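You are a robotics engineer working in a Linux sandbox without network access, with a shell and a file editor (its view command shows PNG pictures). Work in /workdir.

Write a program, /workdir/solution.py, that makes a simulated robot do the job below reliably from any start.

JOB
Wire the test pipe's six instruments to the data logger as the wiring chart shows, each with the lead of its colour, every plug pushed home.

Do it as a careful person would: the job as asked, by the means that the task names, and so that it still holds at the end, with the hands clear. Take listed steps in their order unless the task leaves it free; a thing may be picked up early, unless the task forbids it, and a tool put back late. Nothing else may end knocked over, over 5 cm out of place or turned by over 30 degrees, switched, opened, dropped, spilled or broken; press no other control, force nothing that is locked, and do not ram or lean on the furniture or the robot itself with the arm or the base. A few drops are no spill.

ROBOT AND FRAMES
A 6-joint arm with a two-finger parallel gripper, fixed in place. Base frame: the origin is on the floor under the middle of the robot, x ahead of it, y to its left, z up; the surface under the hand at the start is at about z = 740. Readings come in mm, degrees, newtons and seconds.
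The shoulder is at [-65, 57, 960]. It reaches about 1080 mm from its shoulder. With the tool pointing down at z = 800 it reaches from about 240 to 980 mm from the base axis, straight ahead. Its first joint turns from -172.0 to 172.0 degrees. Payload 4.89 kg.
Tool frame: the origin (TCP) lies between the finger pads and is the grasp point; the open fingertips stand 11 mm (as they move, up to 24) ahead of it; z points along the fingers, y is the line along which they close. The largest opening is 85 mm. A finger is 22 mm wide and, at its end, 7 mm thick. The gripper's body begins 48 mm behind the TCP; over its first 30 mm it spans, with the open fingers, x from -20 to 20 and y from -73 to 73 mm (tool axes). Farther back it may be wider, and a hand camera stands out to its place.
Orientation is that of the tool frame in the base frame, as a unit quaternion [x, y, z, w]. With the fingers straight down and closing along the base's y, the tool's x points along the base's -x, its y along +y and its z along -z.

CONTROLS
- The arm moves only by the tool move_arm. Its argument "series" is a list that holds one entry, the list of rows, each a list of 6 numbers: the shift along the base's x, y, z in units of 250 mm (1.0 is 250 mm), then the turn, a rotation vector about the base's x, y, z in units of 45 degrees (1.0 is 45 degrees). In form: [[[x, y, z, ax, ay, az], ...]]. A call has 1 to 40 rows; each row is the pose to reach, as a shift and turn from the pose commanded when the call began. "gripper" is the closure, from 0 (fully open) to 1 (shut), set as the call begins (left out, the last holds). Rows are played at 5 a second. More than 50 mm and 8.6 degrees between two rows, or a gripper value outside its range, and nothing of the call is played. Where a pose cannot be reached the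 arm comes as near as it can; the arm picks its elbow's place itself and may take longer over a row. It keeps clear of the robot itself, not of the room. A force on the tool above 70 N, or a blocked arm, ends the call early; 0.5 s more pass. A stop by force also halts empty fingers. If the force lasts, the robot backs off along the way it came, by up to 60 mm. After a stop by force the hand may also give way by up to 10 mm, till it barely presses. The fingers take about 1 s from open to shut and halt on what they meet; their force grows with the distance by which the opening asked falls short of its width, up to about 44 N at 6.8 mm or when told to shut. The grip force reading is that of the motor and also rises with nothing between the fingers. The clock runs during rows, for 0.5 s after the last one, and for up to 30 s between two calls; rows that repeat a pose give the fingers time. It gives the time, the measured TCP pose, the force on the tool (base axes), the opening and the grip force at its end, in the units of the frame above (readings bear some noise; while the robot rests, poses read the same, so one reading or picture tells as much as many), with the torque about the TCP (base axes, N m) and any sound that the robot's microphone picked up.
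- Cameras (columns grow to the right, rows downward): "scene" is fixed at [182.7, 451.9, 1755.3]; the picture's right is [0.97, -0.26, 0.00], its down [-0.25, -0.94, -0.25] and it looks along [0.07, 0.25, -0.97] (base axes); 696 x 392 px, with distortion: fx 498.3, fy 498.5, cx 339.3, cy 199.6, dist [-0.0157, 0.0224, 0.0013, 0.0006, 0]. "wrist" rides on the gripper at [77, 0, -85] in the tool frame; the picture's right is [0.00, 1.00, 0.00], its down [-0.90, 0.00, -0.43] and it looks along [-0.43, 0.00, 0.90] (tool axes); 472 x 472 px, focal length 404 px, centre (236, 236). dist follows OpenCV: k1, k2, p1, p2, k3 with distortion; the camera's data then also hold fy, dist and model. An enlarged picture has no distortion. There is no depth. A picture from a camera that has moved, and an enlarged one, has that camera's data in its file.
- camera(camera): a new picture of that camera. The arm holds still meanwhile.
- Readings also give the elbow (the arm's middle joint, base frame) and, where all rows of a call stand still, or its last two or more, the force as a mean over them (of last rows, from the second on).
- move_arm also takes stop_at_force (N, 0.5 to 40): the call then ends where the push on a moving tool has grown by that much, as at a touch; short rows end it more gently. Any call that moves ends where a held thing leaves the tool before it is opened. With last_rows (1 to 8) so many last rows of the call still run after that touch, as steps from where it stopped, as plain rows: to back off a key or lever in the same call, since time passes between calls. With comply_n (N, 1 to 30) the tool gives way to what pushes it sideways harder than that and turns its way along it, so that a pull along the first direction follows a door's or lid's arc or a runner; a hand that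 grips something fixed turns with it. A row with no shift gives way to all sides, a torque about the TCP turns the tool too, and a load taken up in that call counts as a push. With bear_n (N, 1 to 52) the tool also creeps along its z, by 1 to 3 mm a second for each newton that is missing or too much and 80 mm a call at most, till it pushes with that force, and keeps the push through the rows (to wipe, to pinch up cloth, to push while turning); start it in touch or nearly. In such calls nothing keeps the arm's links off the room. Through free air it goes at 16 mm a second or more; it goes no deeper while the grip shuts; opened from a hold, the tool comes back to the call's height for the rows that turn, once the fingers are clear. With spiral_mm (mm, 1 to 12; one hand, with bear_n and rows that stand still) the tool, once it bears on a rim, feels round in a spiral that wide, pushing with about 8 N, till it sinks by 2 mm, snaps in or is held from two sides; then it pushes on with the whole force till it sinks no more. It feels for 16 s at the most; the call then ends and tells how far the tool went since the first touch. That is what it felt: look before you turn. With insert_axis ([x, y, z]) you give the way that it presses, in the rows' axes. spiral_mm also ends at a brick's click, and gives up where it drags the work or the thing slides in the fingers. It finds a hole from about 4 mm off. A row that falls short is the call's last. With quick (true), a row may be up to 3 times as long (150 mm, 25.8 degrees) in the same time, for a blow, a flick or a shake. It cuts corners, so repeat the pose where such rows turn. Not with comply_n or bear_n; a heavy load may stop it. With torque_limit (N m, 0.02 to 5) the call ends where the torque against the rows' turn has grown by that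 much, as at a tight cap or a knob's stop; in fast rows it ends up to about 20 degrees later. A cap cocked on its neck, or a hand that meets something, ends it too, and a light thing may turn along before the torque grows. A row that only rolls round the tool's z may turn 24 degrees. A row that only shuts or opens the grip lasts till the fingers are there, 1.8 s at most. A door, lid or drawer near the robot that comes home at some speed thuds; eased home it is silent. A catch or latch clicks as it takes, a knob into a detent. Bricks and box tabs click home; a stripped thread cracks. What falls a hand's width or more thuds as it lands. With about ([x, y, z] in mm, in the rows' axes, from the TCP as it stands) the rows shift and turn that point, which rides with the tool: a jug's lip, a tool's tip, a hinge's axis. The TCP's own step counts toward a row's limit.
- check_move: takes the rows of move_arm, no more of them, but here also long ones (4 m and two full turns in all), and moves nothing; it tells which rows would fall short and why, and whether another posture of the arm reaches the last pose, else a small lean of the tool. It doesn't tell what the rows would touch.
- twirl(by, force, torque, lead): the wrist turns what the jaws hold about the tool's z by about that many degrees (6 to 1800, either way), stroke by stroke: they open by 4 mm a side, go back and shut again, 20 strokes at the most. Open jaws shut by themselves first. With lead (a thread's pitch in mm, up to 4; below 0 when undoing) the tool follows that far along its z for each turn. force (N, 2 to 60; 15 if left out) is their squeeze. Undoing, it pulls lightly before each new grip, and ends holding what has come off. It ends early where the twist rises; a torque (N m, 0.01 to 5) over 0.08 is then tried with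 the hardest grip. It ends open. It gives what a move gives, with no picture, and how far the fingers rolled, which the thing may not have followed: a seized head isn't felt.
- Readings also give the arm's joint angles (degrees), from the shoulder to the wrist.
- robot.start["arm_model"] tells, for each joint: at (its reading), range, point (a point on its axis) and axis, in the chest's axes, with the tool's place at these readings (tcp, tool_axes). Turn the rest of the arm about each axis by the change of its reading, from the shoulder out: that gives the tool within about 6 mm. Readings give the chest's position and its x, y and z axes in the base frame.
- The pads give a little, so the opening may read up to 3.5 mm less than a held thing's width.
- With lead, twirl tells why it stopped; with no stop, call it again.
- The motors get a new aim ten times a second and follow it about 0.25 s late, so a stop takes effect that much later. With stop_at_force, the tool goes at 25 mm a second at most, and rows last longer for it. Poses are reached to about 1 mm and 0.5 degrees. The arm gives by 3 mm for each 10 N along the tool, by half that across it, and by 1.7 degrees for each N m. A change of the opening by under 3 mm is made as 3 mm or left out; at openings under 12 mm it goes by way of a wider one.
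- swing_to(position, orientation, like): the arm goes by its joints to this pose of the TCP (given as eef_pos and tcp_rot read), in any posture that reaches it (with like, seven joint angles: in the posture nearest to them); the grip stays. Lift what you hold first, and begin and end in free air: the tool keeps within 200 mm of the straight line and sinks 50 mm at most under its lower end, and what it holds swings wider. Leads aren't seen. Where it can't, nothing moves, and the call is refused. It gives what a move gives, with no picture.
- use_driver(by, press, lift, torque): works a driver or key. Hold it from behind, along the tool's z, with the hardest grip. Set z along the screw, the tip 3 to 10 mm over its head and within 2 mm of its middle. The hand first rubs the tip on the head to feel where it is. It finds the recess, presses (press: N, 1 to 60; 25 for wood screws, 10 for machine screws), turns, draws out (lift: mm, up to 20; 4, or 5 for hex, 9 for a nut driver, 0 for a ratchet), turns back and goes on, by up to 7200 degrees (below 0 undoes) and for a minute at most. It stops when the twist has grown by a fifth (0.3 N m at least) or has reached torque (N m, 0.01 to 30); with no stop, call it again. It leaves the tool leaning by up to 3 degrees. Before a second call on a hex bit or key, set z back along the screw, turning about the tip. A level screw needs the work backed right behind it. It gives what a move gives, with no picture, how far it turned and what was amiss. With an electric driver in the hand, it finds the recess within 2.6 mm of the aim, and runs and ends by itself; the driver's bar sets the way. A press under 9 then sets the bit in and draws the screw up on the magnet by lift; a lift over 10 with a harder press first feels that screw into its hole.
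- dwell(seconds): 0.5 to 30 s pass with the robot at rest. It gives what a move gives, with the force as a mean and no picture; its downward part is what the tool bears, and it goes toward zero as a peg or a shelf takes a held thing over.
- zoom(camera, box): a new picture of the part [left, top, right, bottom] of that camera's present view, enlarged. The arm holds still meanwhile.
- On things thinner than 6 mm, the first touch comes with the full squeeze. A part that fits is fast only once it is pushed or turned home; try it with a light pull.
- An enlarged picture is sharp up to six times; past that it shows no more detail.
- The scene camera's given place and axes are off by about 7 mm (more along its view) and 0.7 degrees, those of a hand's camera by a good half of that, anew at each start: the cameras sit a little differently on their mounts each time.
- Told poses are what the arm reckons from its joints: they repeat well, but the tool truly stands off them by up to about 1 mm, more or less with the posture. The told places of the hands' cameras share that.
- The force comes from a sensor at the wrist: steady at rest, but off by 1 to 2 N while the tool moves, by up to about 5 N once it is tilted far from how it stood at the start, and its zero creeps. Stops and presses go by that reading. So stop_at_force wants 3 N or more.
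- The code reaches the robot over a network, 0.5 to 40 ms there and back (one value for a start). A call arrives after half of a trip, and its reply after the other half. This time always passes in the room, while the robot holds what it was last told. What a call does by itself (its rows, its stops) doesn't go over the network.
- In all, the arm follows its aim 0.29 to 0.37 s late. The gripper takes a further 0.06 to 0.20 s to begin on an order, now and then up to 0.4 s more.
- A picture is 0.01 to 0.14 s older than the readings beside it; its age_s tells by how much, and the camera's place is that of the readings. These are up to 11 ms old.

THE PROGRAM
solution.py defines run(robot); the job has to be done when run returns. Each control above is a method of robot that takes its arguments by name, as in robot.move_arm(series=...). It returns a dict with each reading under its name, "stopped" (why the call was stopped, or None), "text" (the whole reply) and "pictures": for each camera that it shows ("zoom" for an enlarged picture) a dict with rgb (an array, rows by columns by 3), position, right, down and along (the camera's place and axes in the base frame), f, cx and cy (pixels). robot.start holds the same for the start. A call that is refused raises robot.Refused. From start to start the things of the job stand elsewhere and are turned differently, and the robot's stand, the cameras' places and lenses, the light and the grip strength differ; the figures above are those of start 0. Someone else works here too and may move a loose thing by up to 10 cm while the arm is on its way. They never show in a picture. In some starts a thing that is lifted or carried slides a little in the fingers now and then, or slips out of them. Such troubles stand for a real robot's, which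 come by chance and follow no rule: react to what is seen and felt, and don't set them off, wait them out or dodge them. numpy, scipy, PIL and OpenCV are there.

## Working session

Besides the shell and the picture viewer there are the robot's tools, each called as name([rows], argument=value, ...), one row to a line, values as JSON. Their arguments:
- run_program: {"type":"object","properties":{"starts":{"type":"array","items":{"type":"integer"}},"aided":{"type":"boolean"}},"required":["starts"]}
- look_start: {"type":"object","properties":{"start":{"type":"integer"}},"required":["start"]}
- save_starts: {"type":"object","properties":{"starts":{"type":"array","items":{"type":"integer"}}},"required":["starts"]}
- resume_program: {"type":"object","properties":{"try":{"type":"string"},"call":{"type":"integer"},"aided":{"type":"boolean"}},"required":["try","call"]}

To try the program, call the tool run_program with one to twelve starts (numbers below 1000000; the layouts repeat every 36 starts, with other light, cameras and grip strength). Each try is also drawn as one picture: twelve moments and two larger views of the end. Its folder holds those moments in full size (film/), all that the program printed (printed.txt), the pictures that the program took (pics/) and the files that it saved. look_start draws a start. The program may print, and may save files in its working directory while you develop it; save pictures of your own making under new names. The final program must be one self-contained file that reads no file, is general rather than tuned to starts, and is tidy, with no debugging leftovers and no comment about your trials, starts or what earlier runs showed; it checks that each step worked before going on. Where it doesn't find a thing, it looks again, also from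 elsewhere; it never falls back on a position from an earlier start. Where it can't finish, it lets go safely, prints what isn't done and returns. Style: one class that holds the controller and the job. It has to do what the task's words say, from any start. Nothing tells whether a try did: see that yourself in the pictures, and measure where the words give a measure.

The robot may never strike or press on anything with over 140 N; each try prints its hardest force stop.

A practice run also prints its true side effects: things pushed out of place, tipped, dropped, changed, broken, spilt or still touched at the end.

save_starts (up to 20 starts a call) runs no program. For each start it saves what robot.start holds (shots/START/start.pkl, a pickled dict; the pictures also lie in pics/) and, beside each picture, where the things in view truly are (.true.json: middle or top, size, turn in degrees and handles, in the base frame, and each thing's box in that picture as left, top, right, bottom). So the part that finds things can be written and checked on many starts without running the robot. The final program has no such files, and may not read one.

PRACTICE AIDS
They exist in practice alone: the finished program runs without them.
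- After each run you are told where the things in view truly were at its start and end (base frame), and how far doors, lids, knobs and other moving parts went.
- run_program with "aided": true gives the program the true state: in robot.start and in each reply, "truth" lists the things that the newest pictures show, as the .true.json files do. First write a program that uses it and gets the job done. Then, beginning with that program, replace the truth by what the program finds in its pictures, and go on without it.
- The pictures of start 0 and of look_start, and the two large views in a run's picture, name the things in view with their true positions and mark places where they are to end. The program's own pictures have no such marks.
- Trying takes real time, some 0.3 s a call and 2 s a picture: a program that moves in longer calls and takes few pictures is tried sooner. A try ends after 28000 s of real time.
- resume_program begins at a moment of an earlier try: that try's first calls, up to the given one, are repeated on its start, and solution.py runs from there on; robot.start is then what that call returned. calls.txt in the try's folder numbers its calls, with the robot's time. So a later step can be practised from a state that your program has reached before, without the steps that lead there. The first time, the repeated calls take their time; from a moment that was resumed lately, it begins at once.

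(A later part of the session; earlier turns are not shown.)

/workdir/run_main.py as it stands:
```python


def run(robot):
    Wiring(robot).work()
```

View /workdir/tmp/a.png

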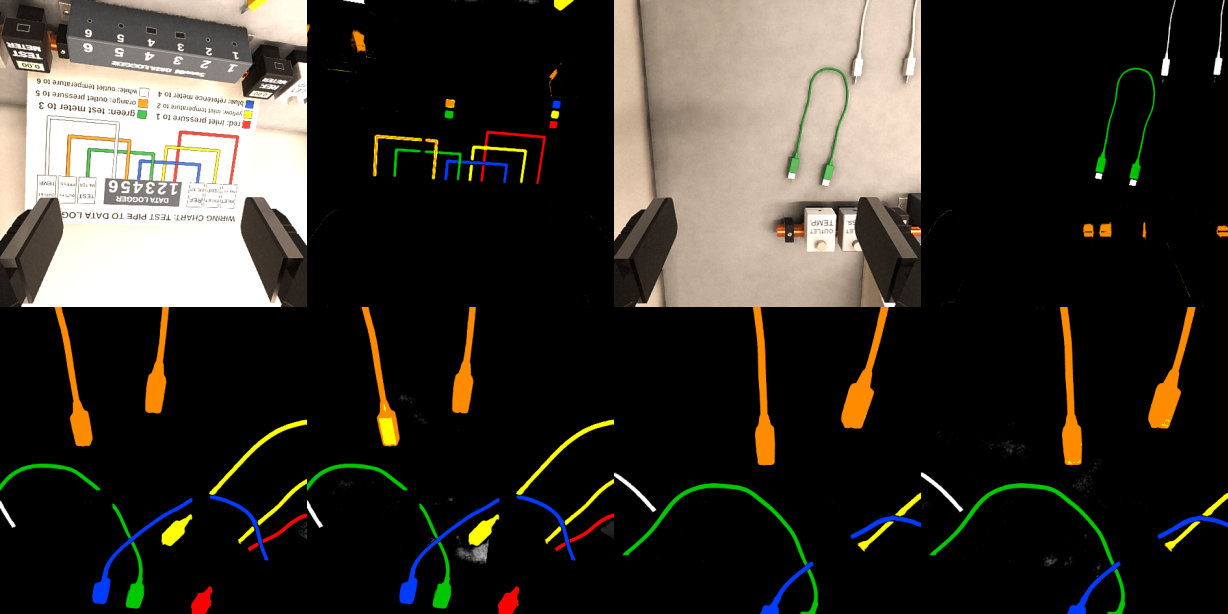

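```bash
cd /workdir && wc -l p*.py dbg.py run_main.py && cat p0_head.py p1_motion.py
```

```text
   83 p0_head.py
  196 p1_motion.py
  165 p2_bench.py
  198 p3_see.py
   35 p4_chart.py
  203 p5_plan.py
  417 p6_act.py
   24 dbg.py
    4 run_main.py
 1325 total
"""Wires the test pipe's six instruments to the data logger, as the wiring chart shows.

Lengths are in mm, angles in degrees, forces in N. The bench frame has its origin on the table under the middle of
the logger's socket face: x to the right along the pipe, y into the sockets, z up. A plug's frame has its origin in
the middle of its body: x toward the pin, y across, z up.
"""
from collections import Counter, namedtuple

import cv2
import numpy as np
from scipy import ndimage
from scipy.optimize import isotonic_regression, least_squares
from scipy.spatial.transform import Rotation

Kind = namedtuple("Kind", "width pin hole round")
Socket = namedtuple("Socket", "name place kind light")
Plug = namedtuple("Plug", "colour pos rot score")
Grip = namedtuple("Grip", "pos rot opening cost")

BARREL = Kind(width=13.0, pin=9.5, hole=(3.2, 3.2), round=True)
JACK = Kind(width=13.0, pin=14.0, hole=(2.2, 2.2), round=True)
USB = Kind(width=15.0, pin=13.0, hole=(6.4, 4.4), round=False)

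SOCKETS = (
    Socket("inlet pressure", (-300, 16, 48.8), BARREL, True),
    Socket("inlet temperature", (-240, 16, 48.8), JACK, True),
    Socket("reference meter", (-180, 16, 48.8), USB, False),
    Socket("port 1", (-100, 0, 35.8), BARREL, False),
    Socket("port 2", (-60, 0, 35.8), JACK, False),
    Socket("port 3", (-20, 0, 35.8), USB, False),
    Socket("port 4", (20, 0, 35.8), USB, False),
    Socket("port 5", (60, 0, 35.8), BARREL, False),
    Socket("port 6", (100, 0, 35.8), JACK, False),
    Socket("test meter", (180, 16, 48.8), USB, False),
    Socket("outlet pressure", (240, 16, 48.8), BARREL, True),
    Socket("outlet temperature", (300, 16, 48.8), JACK, True),
)
HUES = {"red": 359, "orange": 24, "yellow": 47, "green": 135, "blue": 224}
COLOURS = (*HUES, "white")

TABLE_Z, LOGGER_WIDTH = 740.0, 250.0
BODY_LENGTH, BODY_HEIGHT, BODY_ROUNDING = 28.0, 13.0, 2.0
SLEEVE_LENGTH, SLEEVE_RADII = 10.0, (4.4, 2.8)
CORD_LENGTH, CORD_WIDTH, CORD_STEP = 345.0, 4.0, 6.0
FULL_OPENING, FINGER_REACH, FINGER_WIDTH = 85.0, 24.4, 22.0
WRIST_BEHIND_TCP, WRIST_ASIDE, WRIST_REACH, WRIST_ROLL = 242.0, 133.0, 795.0, 166.0
WRIST_HEIGHTS, WRIST_CLEARANCES = (60, 160, 270), (300, 345, 430)
CARRY_HEIGHT, HOVER_HEIGHT, HARDEST_PUSH = 62.0, 78.0, 36.0
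WIRED_LEADS_END, SPARE_LEADS_END, SPARE_LEADS_SIDE, LEAD_SPACING = -188.0, -411.0, 320.0, 115.0
SPREAD, ROUNDS = 130.0, 60
BLEED = 0.4
LYING_FLAT, LYING_ANYHOW = (4, 4, 0.05, 0.1, 0.1, 10), (4, 4, 4, 8, 8, 10)
HELD_AS_TAKEN, HELD_ANYHOW = (1.5, 0.5, 0.2, 0.3, 0.3, 1), (4, 0.5, 3, 0.3, 12, 1)
IN_SOCKET = (4, 1, 0.3, 0.5, 1, 3)
HELD_PLUG_BOX = (126, 200, 346, 420)
UP = np.array([0.0, 0.0, 1.0])


class Trouble(Exception):
    """A step did not work out."""


class Wiring:
    """The arm's controller and the wiring job."""

    def __init__(self, robot):
        self.robot = robot
        self.reading = robot.start
        self.pos, self.rot = self.measured()
        self.opening = FULL_OPENING
        self.sounds = ""
        self.arm_base = np.add(robot.start["chest position"], robot.start["arm_model"]["point"][0])
        self.mount = np.zeros(6)
        self.origin, self.axes = np.array([0.0, 0.0, TABLE_Z]), np.eye(3)
        self.gains = np.ones(3, np.float32)
        self.plan = {}
        self.seated = {}
        self.loose = []
        self.overview = []
        self.setbacks, self.drawings = Counter(), Counter()
        self.tried = []
        self.twisted = set()

    # ---------------------------------------------------------------- geometry

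    @staticmethod
    def turn(axis, degrees):
        return Rotation.from_rotvec(np.radians(degrees) * np.asarray(axis, float)).as_matrix()

    def to_base(self, points):
        return self.origin + np.asarray(points, float) @ self.axes.T

    def to_bench(self, points):
        return (np.asarray(points, float) - self.origin) @ self.axes

    def set_bench(self, x, y, z, heading):
        self.origin, self.axes = np.array([x, y, z], float), self.turn(UP, heading - 90)

    def attitude(self, yaw=0.0, pitch=0.0):
        """Tool orientation: yaw to the left of facing the sockets, fingers pitched forward from straight down."""
        fingers_down = np.array([[0.0, -1, 0], [-1, 0, 0], [0, 0, -1]])
        return self.axes @ self.turn(UP, yaw) @ self.turn([1, 0, 0], pitch) @ fingers_down

    def stretch(self, pos, rot):
        """How far the arm is from fully stretched at this tool pose (below 0: out of comfortable reach)."""
        wrist = pos - WRIST_BEHIND_TCP * rot[:, 2] - self.arm_base
        outward = np.sqrt(max(wrist[0] ** 2 + wrist[1] ** 2 - WRIST_ASIDE ** 2, 0.0))
        lean = np.arctan2(rot[:2, 2] @ wrist[:2] / np.linalg.norm(wrist[:2]), -rot[2, 2])
        return WRIST_REACH - np.hypot(outward - 100 * np.cos(lean), wrist[2] - 100 * np.sin(lean))

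    def yaw_of(self, direction):
        x, y, _ = direction @ self.axes
        return np.degrees(np.arctan2(-x, y))

    def shoulder_yaw(self, pos, rot):
        outward = pos - WRIST_BEHIND_TCP * rot[:, 2] - self.arm_base
        return self.yaw_of(outward) - np.degrees(np.arcsin(min(WRIST_ASIDE / np.hypot(*outward[:2]), 1)))

    def tool_yaw(self, pos, rot):
        """The tool's yaw, counted the way round in which the arm's last joint gets there."""
        shoulder = self.shoulder_yaw(pos, rot)
        return shoulder + (self.yaw_of(-rot[:, 0]) - shoulder + 180) % 360 - 180

    def allowed(self, pos, rot):
        """This orientation, turned as far as needed to keep the arm's last joint off its ends."""
        roll = self.tool_yaw(pos, rot) - self.shoulder_yaw(pos, rot)
        return self.turn(UP, np.clip(roll, -WRIST_ROLL, WRIST_ROLL) - roll) @ rot

    def within_reach(self, pos, rot):
        """The nearest pose to this one at which the arm is neither stretched, folded nor twisted too far."""
        pos, wrist = np.array(pos, float), pos - WRIST_BEHIND_TCP * rot[:, 2] - self.arm_base
        distance = np.hypot(*wrist[:2])
        outward = wrist * [1, 1, 0] / distance
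        pos += outward * max(np.interp(wrist[2], WRIST_HEIGHTS, WRIST_CLEARANCES) - distance, 0)
        while self.stretch(pos, rot) < 0:
            pos -= 4 * outward
        return pos, self.allowed(pos, rot)

    # ---------------------------------------------------------------- motion

    def note(self, reading):
        self.reading = reading
        self.sounds += str(reading.get("heard") or "")
        if reading["stopped"] or reading.get("heard") not in (None, "snap"): self.log("  call:", str(reading["stopped"])[:50], reading.get("heard"), self.force().round(1))  #DBG

    def measured(self):
        return np.array(self.reading["eef_pos"], float), Rotation.from_quat(self.reading["tcp_rot"]).as_matrix()

    def force(self):
        return np.array(self.reading.get("mean force", self.reading["contact_force"]), float)

    def follow(self, poses, step=45.0, hold=0, opening=None, **options):
        """Takes the tool through these poses in straight lines; returns why it stopped early, or None."""
        rows, pos, rot = [], self.pos, self.rot
        for to_pos, to_rot in poses:
            spin = self.tool_yaw(to_pos, to_rot) - self.tool_yaw(pos, rot)
            tilt = Rotation.from_matrix(self.turn(UP, -spin) @ to_rot @ rot.T).as_rotvec(degrees=True)
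            count = int(np.ceil(max(np.linalg.norm(to_pos - pos) / step, (abs(spin) + np.linalg.norm(tilt)) / 8, 1)))
            rows += [(pos + (to_pos - pos) * share, self.turn(UP, spin * share) @ self.turn(tilt, share) @ rot)
                     for share in np.arange(1, count + 1) / count]
            pos, rot = to_pos, to_rot
        rows += rows[-1:] * hold
        if opening is not None:
            self.opening = float(np.clip(opening, 0, FULL_OPENING))
            options["gripper"] = 1 - self.opening / FULL_OPENING
        for first in range(0, len(rows), 21):
            part = rows[first:first + 21]
            series = [[*((p - self.pos) / 250).tolist(),
                       *(Rotation.from_matrix(r @ self.rot.T).as_rotvec(degrees=True) / 45).tolist()] for p, r in part]
            self.note(self.robot.move_arm(series=[series], **options))
            pos, rot = self.measured()
            if self.reading["stopped"]:
                self.pos, self.rot = pos, rot
                return self.reading["stopped"]
            self.pos, self.rot = np.array(part[-1][0], float), part[-1][1]
            if np.linalg.norm(pos - self.pos) > 8 and np.linalg.norm(self.force()) < 5:
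                self.log("  resync", (pos - self.pos).round(1), [l for l in self.reading["text"].split("\n") if "short" in l])  #DBG
                aim = self.pos
                self.settle()
                if np.linalg.norm(self.pos - aim) > 8:
                    return "it fell short"
        return None

    def settle(self):
        """Waits till the arm rests in free air, and counts further moves from where it then stands."""
        for _ in range(5):
            before = self.measured()[0]
            self.note(self.robot.dwell(seconds=0.5))
            if np.linalg.norm(self.measured()[0] - before) < 0.5:
                break
        self.pos, self.rot = self.measured()

    def move(self, pos=None, rot=None, **options):
        return self.follow([(self.pos if pos is None else np.asarray(pos, float),
                             self.rot if rot is None else rot)], **options)

    def travel(self, pos, rot, height, **options):
        """Goes to a pose with the TCP at least this high over the table while it crosses."""
        level = self.origin[2] + height
        start, end = self.pos.copy(), np.array(pos, float)
        start[2], end[2] = max(start[2], level), max(end[2], level)
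        poses = [(start, self.rot)] if start[2] > self.pos[2] + 1 else []
        poses.append((end, rot))
        if end[2] > pos[2] + 1:
            poses.append((np.array(pos, float), rot))
        stopped = self.follow(poses, **options)
        if stopped:
            self.withdraw()
            raise Trouble(f"the arm was held up ({stopped})")

    def withdraw(self):
        """Raises the hand and takes the arm back to the posture that it began in."""
        start = self.robot.start
        self.move(np.r_[self.pos[:2], max(self.pos[2], TABLE_Z + 220)])
        try:
            self.note(self.robot.swing_to(position=list(start["eef_pos"]), orientation=list(start["tcp_rot"]),
                                          like=list(start["joint angles"])))
        except self.robot.Refused as refusal:
            print(f"the arm stays where it is: {refusal}")
        self.settle()

    def look_from(self, place, yaw=0.0, pitch=0.0, opening=FULL_OPENING):
        self.travel(*self.within_reach(self.to_base(place), self.attitude(yaw, pitch)), 115, opening=opening)
        self.settle()
        return self.picture()

    # ---------------------------------------------------------------- pictures

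    @staticmethod
    def view_of(picture):
        axes = np.array([picture[key] for key in ("right", "down", "along")], float).T
        return {"rgb": picture["rgb"].astype(np.float32), "pos": np.array(picture["position"], float), "axes": axes,
                "f": np.array([picture["f"], picture.get("fy", picture["f"])]),
                "centre": np.array([picture["cx"], picture["cy"]]), "dist": picture.get("dist")}

    @staticmethod
    def remounted(view, mount):
        return {**view, "pos": view["pos"] + view["axes"] @ mount[:3],
                "axes": view["axes"] @ Rotation.from_rotvec(mount[3:], degrees=True).as_matrix()}

    def picture(self, box=None):
        """A view of the hand's camera, enlarged to the box if there is one, with the mount's error taken out."""
        if box is None:
            picture = self.robot.camera(camera="wrist")["pictures"]["wrist"]
        else:
            picture = self.robot.zoom(camera="wrist", box=[int(v) for v in box])["pictures"]["zoom"]
        view = {**self.remounted(self.view_of(picture), self.mount), "told": self.view_of(picture),
                "tool": self.measured(), "opening": self.reading["grip_width"]}
        self.keep(view)  #DBG
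        return view

    @staticmethod
    def project(view, points):
        local = (np.asarray(points, float) - view["pos"]) @ view["axes"]
        xy = local[..., :2] / np.maximum(local[..., 2:], 1.0)
        if view["dist"] is not None:
            r2 = np.minimum((xy ** 2).sum(-1, keepdims=True), 2.0)
            xy = xy * (1 + view["dist"][0] * r2 + view["dist"][1] * r2 ** 2)
        return xy * view["f"] + view["centre"] - 0.5

    def sample(self, view, image, points, outside=np.nan):
        uv = self.project(view, points).astype(np.float32)
        return cv2.remap(image, uv[..., 0], uv[..., 1], cv2.INTER_LINEAR, borderValue=(outside,) * 3)

    def unhidden(self, view):
        """1 where the picture shows the room, 0 where it may show the fingers."""
        mask = np.ones(view["rgb"].shape[:2], np.float32)
        if "tool" in view:
            pos, rot = view["tool"]
            half = view["opening"] / 2
            tip = FINGER_REACH + 2 - 12.5 * (view["opening"] / FULL_OPENING) ** 3
            for side in (-1, 1):
                corners = [(x, side * y, z) for x in (-13, 13) for y, z in
                           ((half - 1.5, tip), (half + 10, tip), (half + 32, tip - 38), (half - 1.5, tip - 45),
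                            (max(half - 14, 0), tip - 70), (half + 50, tip - 70))]
                outline = self.project(view, pos + np.array(corners) @ rot.T)
                cv2.fillConvexPoly(mask, cv2.convexHull(outline.round().astype(np.int32)), 0)
        return mask
```

```bash
cd /workdir && cat p6_act.py
```

```text
    # ---------------------------------------------------------------- taking and putting down

    def hover(self, point, yaw, pitch):
        """Brings the half-open fingers over a point of the bench; returns the view from there."""
        rot = self.attitude(yaw, pitch)
        tip = np.r_[point[:2], self.origin[2] + HOVER_HEIGHT]
        self.travel(*self.within_reach(tip - FINGER_REACH * rot[:, 2], rot), HOVER_HEIGHT + 60, opening=40)
        self.settle()
        return self.picture()

    def inspect(self, plug, pitch):
        """Looks at a plug from beside and from straight over it; returns its pose and the two views."""
        yaw = self.yaw_of(plug.rot[:, 0])
        flat = self.axes @ self.turn(UP, yaw + 90)
        outward = (plug.pos - self.arm_base) * [1, 1, 0]
        side = np.copysign(60, flat[:, 1] @ outward * (550 - np.linalg.norm(outward)))
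        place = self.to_bench(plug.pos + flat @ [10 - pitch * 1.5, side, 0])
        views = [self.look_from((*place[:2], 135), yaw, pitch, 40)]
        near = [other for other in self.find_plugs(views[0], plug.colour) if self.overlap(plug, other)
                and other.rot[:, 0] @ plug.rot[:, 0] > 0.8]
        plug = self.fit_plug(views, near[0] if near else plug, LYING_FLAT)
        if plug.score > 0.3:
            views.append(self.hover(plug.pos, yaw, pitch))
            free, plug = self.fit_plug(views, plug, LYING_ANYHOW), self.fit_plug(views, plug, LYING_FLAT)
            self.log("inspect", plug.colour, self.to_bench(free.pos).round(1), Rotation.from_matrix(self.axes.T @ free.rot).as_euler("ZYX", degrees=True).round(1), round(free.score, 2), round(plug.score, 2))  #DBG
            if free.pos[2] - plug.pos[2] > 1.5 or abs(free.rot[2, 0]) > 0.1:
                plug = free
        if plug.score <= 0.3:
            raise Trouble(f"the {plug.colour} plug is not where it was seen")
        return plug, views

    def grasp(self, grip, widths):
        """Goes down on a grip and shuts the fingers, which must then stand within these widths."""
        self.move(grip.pos + UP * (self.pos[2] - grip.pos[2]), grip.rot, opening=grip.opening, hold=2)
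        if self.move(grip.pos, step=5, hold=1, stop_at_force=6) and self.pos[2] > grip.pos[2] + 3:
            raise Trouble("the fingers met something on the way down")
        force = self.force().round(1)  #DBG
        self.move(opening=0)
        self.log("grasp", self.to_bench(self.measured()[0]).round(1), round(grip.cost, 2), force, self.force().round(1), self.reading["grip_width"], self.reading["finger_force"])  #DBG
        if not widths[0] < self.reading["grip_width"] < widths[1]:
            raise Trouble("the fingers did not shut on what they were meant to")

    def take_plug(self, plug, grip):
        """Grips a plug's body; returns its pose in the tool's frame."""
        width = self.kind(plug.colour).width
        self.tried.append(plug.pos)
        self.grasp(grip, (BODY_HEIGHT - 1.2, width + 1.2))
        if self.reading["grip_width"] < width - 1.2:
            self.twisted.add(plug.colour)
            raise Trouble(f"the {plug.colour} plug lies on its side")
        held = self.in_hand(plug)
        return held._replace(pos=held.pos * [1, 0, 1])

    def take_cord(self, plug, point, yaw):
        """Finds a plug's cord near a point, from straight over it, and grips it there."""
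        self.tried.append(point)
        view = self.hover(point, yaw, 0)
        frames = [(aside, skew) for aside in range(-12, 13) for skew in range(-20, 21, 5)]
        strips = [point + self.grid(np.arange(-9, 10, 3.0), aside + np.array([-1.5, 0, 1.5]))
                  @ (self.axes @ self.turn(UP, yaw + skew + 90)).T for aside, skew in frames]
        cover = self.seen([view], (plug.colour,), np.array(strips)).mean(1)
        best = (cover - np.abs(frames) @ [0.01, 0.001]).argmax()
        grip = self.grip_on([view], plug, strips[best].mean(0), yaw + frames[best][1], 0, CORD_WIDTH)
        if cover[best] < 0.5 or grip.cost == np.inf:
            raise Trouble(f"the {plug.colour} cord is not where it was seen")
        self.grasp(grip, (1.0, 7.0))

    def let_go(self):
        """Eases any push, opens the fingers a little and lifts the hand straight up."""
        self.move(*self.measured())
        if self.opening == 0:
            self.move(opening=max(self.reading["grip_width"] + 8, 16))
        self.move(np.r_[self.pos[:2], max(self.pos[2], self.origin[2] + HOVER_HEIGHT + 25)], step=15)

    def put_down(self, plug, held):
        """Lays the held plug on a clear spot of the table, drawing it backward as it comes down."""
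        x, y, _ = self.to_bench(self.in_room(held).pos)
        spots = [self.to_base((x + dx, depth, BODY_HEIGHT / 2)) for dx in range(-120, 121, 20) for depth in range(-260, -79, 20)]
        spot = self.to_bench(min(spots, key=lambda spot: self.crowding(plug, spot, self.axes[:, 1])
                                 + np.linalg.norm(self.to_bench(spot)[:2] - (x, y)) / 400
                                 + max(70 - self.slack(held.colour, spot, CORD_LENGTH), 0) / 10))
        self.log("put down", spot.round())  #DBG
        away = self.pos + self.axes[:, 1] * min(-55 - y, 0)
        over, rot = self.tool_pose(held, (spot[0], min(spot[1] + 35, -55), CARRY_HEIGHT))
        self.follow([(away, self.rot), (np.r_[away[:2], over[2]], self.rot), (over, rot)], step=10, stop_at_force=12)
        low = self.origin[2] + FINGER_REACH * -self.rot[2, 2] + FINGER_WIDTH / 2 * abs(self.rot[2, 0]) + 1.5
        self.move(np.r_[self.pos[:2], low + 6], step=5, stop_at_force=6)
        self.move(self.pos - 35 * self.axes[:, 1], step=5, stop_at_force=6)
        self.move(np.r_[self.pos[:2], low], step=2, stop_at_force=4)
        self.move(opening=40)
        self.picture()  #DBG

    # ---------------------------------------------------------------- arranging the leads

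    def cord_grips(self, plug, path, indices):
        """The ways to grip a cord at these points of its path: index, direction to the plug, yaw and cost."""
        for k in indices:
            if k + 2 < len(path):
                ahead = (path[k - 2] - path[k + 2]) * [1, 1, 0]
                yaw = (self.yaw_of(ahead) + 90) % 180 - 90
                cost = self.grip_on(self.overview, plug, path[k], yaw, 0, CORD_WIDTH).cost
                if cost < np.inf:
                    yield k, ahead / np.linalg.norm(ahead), yaw, cost

    def crossing(self, colours, start, end):
        """How much of these leads lies across the fingers' way from one point of the table to another."""
        frame = self.axes @ self.turn(UP, self.yaw_of(end - start) + 90)
        lane = start + self.grid(np.arange(0, np.linalg.norm(end - start) + 16, 2.0), np.arange(-14, 15, 4.0)) @ frame.T
        across = self.seen(self.overview, colours, lane).reshape(8, -1).mean(0) if colours else np.zeros(1)
        return ndimage.uniform_filter1d(across, 8).max()

    def draw_back(self, colour, x):
        """Takes a loose lead by the middle of its cord and draws it to its place, far from the sockets."""
        self.drawings[colour] += 1
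        options, middle = [], round((CORD_LENGTH / 2 + BODY_LENGTH / 2 + SLEEVE_LENGTH) / CORD_STEP)
        end, wired = self.to_base((x, SPARE_LEADS_END, FINGER_REACH + 17)), tuple(c for c in self.plan if not self.open_sockets(c))
        for plug in self.plugs_of(colour):
            path, _ = self.trace(plug)
            for k, _, yaw, cost in self.cord_grips(plug, path, range(middle - 14, middle + 15)):
                if (plug.pos - path[k]) @ self.axes[:, 1] > 0 and self.crossing(wired, path[k], end) < 0.05:
                    options.append((cost + abs(k - middle) / 12, len(options), plug, path[k], yaw))
        if not options:
            raise Trouble(f"the {colour} cord can't be taken near its middle")
        cost, _, plug, point, yaw = min(options)
        self.log("draw", colour, round(cost, 2), self.to_bench(point).round(), round(yaw), round(x))  #DBG
        self.take_cord(plug, point, yaw)
        end, rot = self.within_reach(end, self.attitude(np.copysign(90, yaw)))
        self.follow([(np.r_[self.pos[:2], end[2]], self.rot), (end, rot)], step=10, stop_at_force=8)
        self.log("drawn", self.to_bench(self.pos).round(), self.force().round(1), self.reading["grip_width"])  #DBG

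    def lead_in_the_way(self):
        """The unwired lead to draw back next, lest wired ones come to lie on its plugs, and its place in the row."""
        places = {colour: self.to_bench(np.concatenate([self.trace(plug)[0] for plug in self.plugs_of(colour)]))
                  for colour in self.plan if self.plugs_of(colour)}
        near = [colour for colour in places if places[colour][:, 1].max() > WIRED_LEADS_END and self.drawings[colour] < 3]
        self.log("places", " ".join(f"{p.colour[0]}({self.to_bench(p.pos)[0]:.0f},{self.to_bench(p.pos)[1]:.0f},{self.yaw_of(p.rot[:,0]):.0f}|{p.score:.2f})" for p in self.loose), {c: self.buried(c) for c in near})  #DBG
        if not near or any(len(self.open_sockets(colour)) == 1 for colour in self.plan):
            return None
        colour = min(near, key=lambda colour: 2 * self.drawings[colour] + self.buried(colour) + places[colour][:, 1].mean() / 300)
        row = sorted(places, key=lambda colour: places[colour][:, 0].mean())
        steps = LEAD_SPACING * np.arange(len(row))
        first = isotonic_regression([places[colour][:, 0].mean() for colour in row] - steps).x
        return colour, (np.clip(first, -SPARE_LEADS_SIDE, SPARE_LEADS_SIDE - steps[-1]) + steps)[row.index(colour)]

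    def winding(self, plug, socket):
        """For a started lead: its seated sleeve's end, the side (1: left) of its open socket, and how far the free
        plug has to turn to face the sockets if the cord is to come out without a loop."""
        mate = next(other for other in self.plan[plug.colour] if other is not socket)
        root = self.to_base(mate.place) - self.axes[:, 1] * (BODY_LENGTH + SLEEVE_LENGTH)
        side = np.sign(mate.place[0] - socket.place[0])
        bearing = side * self.yaw_of(plug.pos - root) % 360
        usual = bearing + np.clip(bearing - 180, -60, 60) * 1.5
        return root, side, usual + (side * self.yaw_of(plug.rot[:, 0]) - usual + 180) % 360 - 180

    def lay_out(self, views, plug, socket):
        """Swings the free plug of a started lead round its seated mate, so that the cord lies open and untwisted."""
        self.twisted.discard(plug.colour)
        self.tried.append(plug.pos)
        root, side, winding = self.winding(plug, socket)

        def place(bearing, radius):
            return np.r_[root[:2], plug.pos[2]] + self.axes @ self.turn(UP, side * bearing) @ [0, radius, 0]

        end = min(((bearing, radius) for bearing in range(120, 156, 5) for radius in (280, 300, 320)),
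                  key=lambda end: self.crowding(plug, place(*end), place(end[0] - 15, 1) - place(0, 0)))
        spin, shoulder = side * (end[0] - 15 - winding), self.shoulder_yaw(plug.pos, self.attitude())
        yaw = min(side * winding + 180 * np.arange(-3, 4), key=lambda yaw: 9 * max(abs(yaw - shoulder) - WRIST_ROLL, 0)
                  + abs(yaw + spin / 2 - shoulder))
        grip = self.grip_on(views, plug, plug.pos - 2 * plug.rot[:, 0], yaw, 0, self.kind(plug.colour).width)
        self.log("lay out", plug.colour, round(winding), end, round(spin), round(yaw), round(grip.cost, 2))  #DBG
        if grip.cost > 2:
            return self.tug(plug.colour, plug)
        self.grasp(grip, (BODY_HEIGHT - 1.2, USB.width + 1.2))
        start = side * self.yaw_of(plug.pos - root) % 360, np.linalg.norm((plug.pos - root)[:2])
        poses, hold = [(self.pos + 3 * UP, self.rot)], self.pos - plug.pos
        for share in np.linspace(0, 1, 9)[1:]:
            pos = place(start[0] + share * (end[0] - start[0]), start[1] + share ** 0.4 * (end[1] - start[1])) + hold
            roll = np.clip(yaw + share * spin - self.shoulder_yaw(pos, grip.rot), -WRIST_ROLL, WRIST_ROLL)
            poses.append(self.within_reach(pos + 22 * UP, self.attitude(self.shoulder_yaw(pos, grip.rot) + roll)))
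        self.follow(poses, step=15, stop_at_force=8)
        self.move(np.r_[self.pos[:2], grip.pos[2]], step=4, stop_at_force=4)
        self.picture()  #DBG
        self.move(opening=40)

    def tug(self, colour, plug):
        """Draws a plug that can't be taken where it lies, or can't be made out, into the open by its cord."""
        if plug is None:
            mates = [self.seated_plug(socket) for socket in self.plan[colour] if socket in self.seated]
            if not mates:
                raise Trouble(f"the {colour} lead is not in sight")
            path = self.trace(mates[0])[0][::-1]
            plug = Plug(colour, path[0], np.eye(3), 0.0)
        else:
            path, _ = self.trace(plug)
        options = []
        for k, ahead, yaw, cost in self.cord_grips(plug, path, range(6, 40)):
            for swing in range(-60, 61, 20):
                for steps in (8, 12, 17):
                    way = np.r_[path[:k], path[k] - np.outer(np.arange(steps + 1) * CORD_STEP, self.turn(UP, swing) @ ahead)]
                    pointing = (way[steps] - way[steps + 4]) * [1, 1, 0]
                    spot = self.crowding(plug, way[steps], pointing / np.linalg.norm(pointing))
                    taut = max(25 - self.slack(colour, way[-1], CORD_LENGTH - (k - 4) * CORD_STEP), 0) / 10
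                    risk = taut + 15 * self.crossing(self.other_colours(colour), path[k], way[-1])
                    roll = yaw + swing - self.shoulder_yaw(way[-1], self.attitude())
                    if abs(roll) < WRIST_ROLL and self.to_bench(way[-1])[1] < -60:
                        effort = k / 30 + abs(swing) / 200 + steps / 100
                        options.append((cost + spot + risk + effort, k, yaw, swing, tuple(way[-1] - path[k])))
        if not options:
            raise Trouble(f"the {colour} cord can't be taken anywhere")
        cost, k, yaw, swing, pull = min(options)
        self.log("tug", colour, round(cost, 2), k, self.to_bench(path[k]).round(), round(yaw), swing, (np.array(pull) @ self.axes).round())  #DBG
        self.take_cord(plug, path[k], yaw)
        self.follow([(self.pos + 6 * UP, self.rot), (self.pos + 6 * UP + pull, self.turn(UP, swing) @ self.rot)],
                    step=5, stop_at_force=8)
        self.log("tugged", self.force().round(1), self.reading["grip_width"])  #DBG
        self.picture()  #DBG

    # ---------------------------------------------------------------- plugging in

    def in_hand(self, plug):
        """A plug's pose in the tool's frame, given that the pads square it."""
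        pos, rot = self.measured()
        ahead = plug.rot[:, 0] @ rot * [1, 0, 1]
        ahead /= np.linalg.norm(ahead)
        across = np.array([0, np.sign(plug.rot[:, 1] @ rot[:, 1]), 0])
        return plug._replace(pos=(plug.pos - pos) @ rot, rot=np.array([ahead, across, np.cross(ahead, across)]).T)

    def in_room(self, held):
        pos, rot = self.measured()
        return held._replace(pos=pos + rot @ held.pos, rot=rot @ held.rot)

    def look_at_held(self, held):
        """Measures how the plug sits in the fingers now."""
        view, expected = self.picture(HELD_PLUG_BOX), self.in_room(held)
        plug = self.fit_plug([view], expected, HELD_AS_TAKEN, (4.0, 2.0, 1.0))
        free = self.fit_plug([view], expected, HELD_ANYHOW, (6.0, 3.0, 1.5, 1.0))
        for q in (plug, free): self.log("held", ((q.pos - expected.pos) @ q.rot).round(2), Rotation.from_matrix(expected.rot.T @ q.rot).as_rotvec(degrees=True).round(1), round(q.score, 2))  #DBG
        if np.linalg.norm(plug.pos - expected.pos) > 2.5 or free.score > plug.score + 0.15:
            plug = free
        if plug.score < 0.4 or not -8 < np.degrees(np.arcsin(plug.rot[:, 0] @ self.rot[:, 2])) < 38:
            raise Trouble(f"the {held.colour} plug sits badly in the fingers")
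        return self.in_hand(plug)

    def tool_pose(self, held, place):
        """The tool pose that puts the held plug at this place of the bench, level and facing the sockets."""
        rot = self.axes @ self.turn(UP, 90) @ held.rot.T
        return self.to_base(place) - rot @ held.pos, rot

    def before_socket(self, held, socket, gap, aside=(0, 0)):
        """The tool pose that leaves this gap between the plug's body and the socket's face."""
        return self.tool_pose(held, np.add(socket.place, (aside[0], -BODY_LENGTH / 2 - gap, aside[1])))

    def offset(self, held, socket):
        """The gap between the held plug's body and the socket's face, and how far it stands aside and above."""
        x, y, z = self.to_bench(self.in_room(held).pos) - socket.place
        return -y - BODY_LENGTH / 2, (x, z)

    def carry(self, held, socket, backward):
        """Draws the held plug back this far, lifts it over the others and brings it just before its socket."""
        plug = self.in_room(held)
        drawn = 2 * UP - backward * plug.rot[:, 0] * [1, 1, 0]
        _, y, z = self.to_bench(plug.pos + drawn)
        lifted = self.pos + drawn + UP * (CARRY_HEIGHT - z)
        arrival, rot = self.before_socket(held, socket, socket.kind.pin + 7)
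        poses = [(self.pos + 2 * UP, self.rot), (self.pos + drawn, self.rot), (lifted, self.rot),
                 (lifted + self.axes[:, 1] * min(-55 - y, 0), self.rot),
                 self.tool_pose(held, (socket.place[0], -55, CARRY_HEIGHT)),
                 (arrival + UP * (CARRY_HEIGHT - socket.place[2]), rot), (arrival, rot)]
        stopped = self.follow(poses, step=15, stop_at_force=9)
        if stopped or self.reading["grip_width"] < self.kind(held.colour).width - 3.5:
            raise Trouble(f"the {held.colour} plug did not arrive ({stopped})")
        self.settle()

    def enter(self, held, socket, aside):
        """Feeds the pin to the socket; returns whether it went in."""
        pin = socket.kind.pin
        if self.move(*self.before_socket(held, socket, pin + 3, aside), step=5):
            raise Trouble(f"the {held.colour} plug can't be brought before {socket.name}")
        self.settle()
        self.move(*self.before_socket(held, socket, pin + 2, aside))
        self.move(*self.before_socket(held, socket, pin - 6, aside), step=2, hold=2)
        self.log("enter", aside, round(pin - self.offset(held, socket)[0], 1), np.round(self.offset(held, socket)[1], 1), (self.force() @ self.axes).round(1))  #DBG
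        return self.offset(held, socket)[0] < pin - 1.5

    def push_home(self, held, socket):
        """Pushes the entered plug on, yielding sideways, till it snaps in or the force is used up."""
        snaps = self.sounds.count("snap")
        for beyond in (2, 5, 8, 11, 14):
            stopped = self.move(*self.before_socket(held, socket, -beyond, self.offset(held, socket)[1]),
                                step=2, hold=2, stop_at_force=HARDEST_PUSH - 6)
            self.log("push", beyond, round(self.offset(held, socket)[0], 1), np.round(self.offset(held, socket)[1], 1), (self.force() @ self.axes).round(1), self.reading.get("heard"))  #DBG
            snapped, push = self.sounds.count("snap") > snaps, -self.force() @ self.axes[:, 1]
            if stopped or push > (12 if snapped else HARDEST_PUSH - 6):
                break
        return snapped

    def plug_in(self, held, socket):
        """Feels for the socket's mouth, allowing for a plug that has tipped in the fingers, and pushes it home."""
        for tip, aside in ((0, (0, 0)), (0, (0, 2)), (7, (0, 0)), (0, (0, -2)), (14, (0, 0)), (-7, (0, 0)),
                           (0, (2.5, 0)), (0, (-2.5, 0))):
            guess = held._replace(rot=held.rot @ self.turn([0, -1, 0], tip))
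            if self.stretch(*self.before_socket(guess, socket, 0)) < -15:
                continue
            self.log("tip", tip) if tip else None  #DBG
            if self.enter(guess, socket, aside) and self.push_home(guess, socket):
                return
            self.picture(HELD_PLUG_BOX)  #DBG
            gap, _ = self.offset(guess, socket)
            self.move(self.measured()[0] - self.axes[:, 1] * (socket.kind.pin + 4 - gap), step=3)
        raise Trouble(f"the {held.colour} plug does not go into {socket.name}")

    # ---------------------------------------------------------------- checking

    def look_at_seat(self, socket):
        """The plug in a socket, how far it seems to stand out of it, and the view; no plug if none is there."""
        seat = self.seated_plug(socket)
        view = self.hover(seat.pos, 0, self.pitch_for(socket))
        plug = max((self.fit_plug([view], seat._replace(pos=seat.pos - out * seat.rot[:, 0]), IN_SOCKET)
                    for out in (0, 4, 8)), key=lambda plug: plug.score)
        self.log("seat", socket.name, ((seat.pos - plug.pos) @ seat.rot).round(2), round(plug.score, 2))  #DBG
        return plug if plug.score > 0.35 else None, (seat.pos - plug.pos) @ seat.rot[:, 0], view

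    def check_seat(self, socket):
        """Keeps a socket among the wired ones only if its plug is home; one that has crept out is pushed in again."""
        gap_before = self.seated.pop(socket)
        plug, gap, view = self.look_at_seat(socket)
        if plug and gap > gap_before + 0.8:
            self.log("REPUSH", socket.name)  #DBG
            pitch = self.pitch_for(socket)
            rot = self.attitude(0, pitch)
            grip = Grip(plug.pos - 3 * plug.rot[:, 0] - (FINGER_REACH - 4) * rot[:, 2], rot, self.kind(plug.colour).width + 8, 0.0)
            self.push_home(self.take_plug(plug, grip), socket)
            self.let_go()
            plug, gap, view = self.look_at_seat(socket)
        if not plug or gap > 3.5:
            raise Trouble(f"{socket.name} has lost its plug")
        self.seated[socket] = gap

    def check_seats(self):
        """Goes over all wired sockets; returns whether the job is done."""
        self.sounds = ""
        for socket in SOCKETS:
            if socket in self.seated:
                self.attempt(self.check_seat, socket)
        return len(self.seated) == len(SOCKETS) and "pop" not in self.sounds

    # ---------------------------------------------------------------- the job

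    def attempt(self, step, *arguments):
        """Carries out a step, and leaves the hand empty and raised whether it works out or not."""
        try:
            step(*arguments)
        except Trouble as trouble:
            self.log("TROUBLE", trouble)  #DBG
            print(f"setback: {trouble}")
        if self.opening == 0 or self.to_bench(self.pos)[2] < HOVER_HEIGHT:
            self.let_go()

    def wire_next(self):
        """Seats one more plug, or makes one easier to take."""
        self.survey()
        lead = self.lead_in_the_way()
        if lead:
            return self.draw_back(*lead)
        colour, plug, socket = self.choose()
        self.setbacks[colour] += 1
        if plug is None or self.setbacks[colour] % 4 == 0:
            return self.tug(colour, plug)
        plug, views = self.inspect(plug, self.pitch_for(socket))
        grip = self.plugging_grip(views, plug, socket)
        _, side, winding = self.winding(plug, socket)
        folded = abs(side * self.tool_yaw(grip.pos, grip.rot) - winding) > 90
        if len(self.open_sockets(colour)) == 1 and (folded or colour in self.twisted):
            return self.lay_out(views, plug, socket)
        if grip.cost > 0.8:
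            self.log("blocked", grip.cost)  #DBG
            return self.tug(colour, plug)
        nose = plug.pos + self.grid(np.arange(4, 38, 2.0), np.arange(-10, 11, 2.0), 3) @ plug.rot.T
        covered = self.seen(views, tuple(HUES), nose, plug).mean() > 0.02
        held = self.take_plug(plug, grip)
        try:
            self.carry(held, socket, 35 if covered else 0)
            held = self.look_at_held(held)
            self.fault("put_down", socket)  #DBG
            self.plug_in(held, socket)
        except Trouble as trouble:
            self.log("TROUBLE (held)", trouble)  #DBG
            if self.reading["grip_width"] > CORD_WIDTH / 2:
                self.put_down(plug, held)
            raise
        self.log("SEATED", colour, socket.name, covered)  #DBG
        self.fault("pull", socket)  #DBG
        self.let_go()
        self.seated[socket] = 1.4
        self.check_seat(socket)
        self.setbacks[colour] = 0

    def work(self):
        try:
            self.find_bench()
            self.read_chart()
            for _ in range(ROUNDS):
                if len(self.seated) < len(SOCKETS) and "pop" not in self.sounds:
                    self.attempt(self.wire_next)
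                elif self.check_seats():
                    break
        except (Trouble, self.robot.Refused) as trouble:
            print(f"stopped: {trouble}")
        self.finish()

    def finish(self):
        self.let_go()
        self.withdraw()
        missing = [socket.name for socket in SOCKETS if socket not in self.seated]
        self.log("END", missing)  #DBG
        print(f"not wired: {', '.join(missing)}" if missing else "all six instruments are wired")
```

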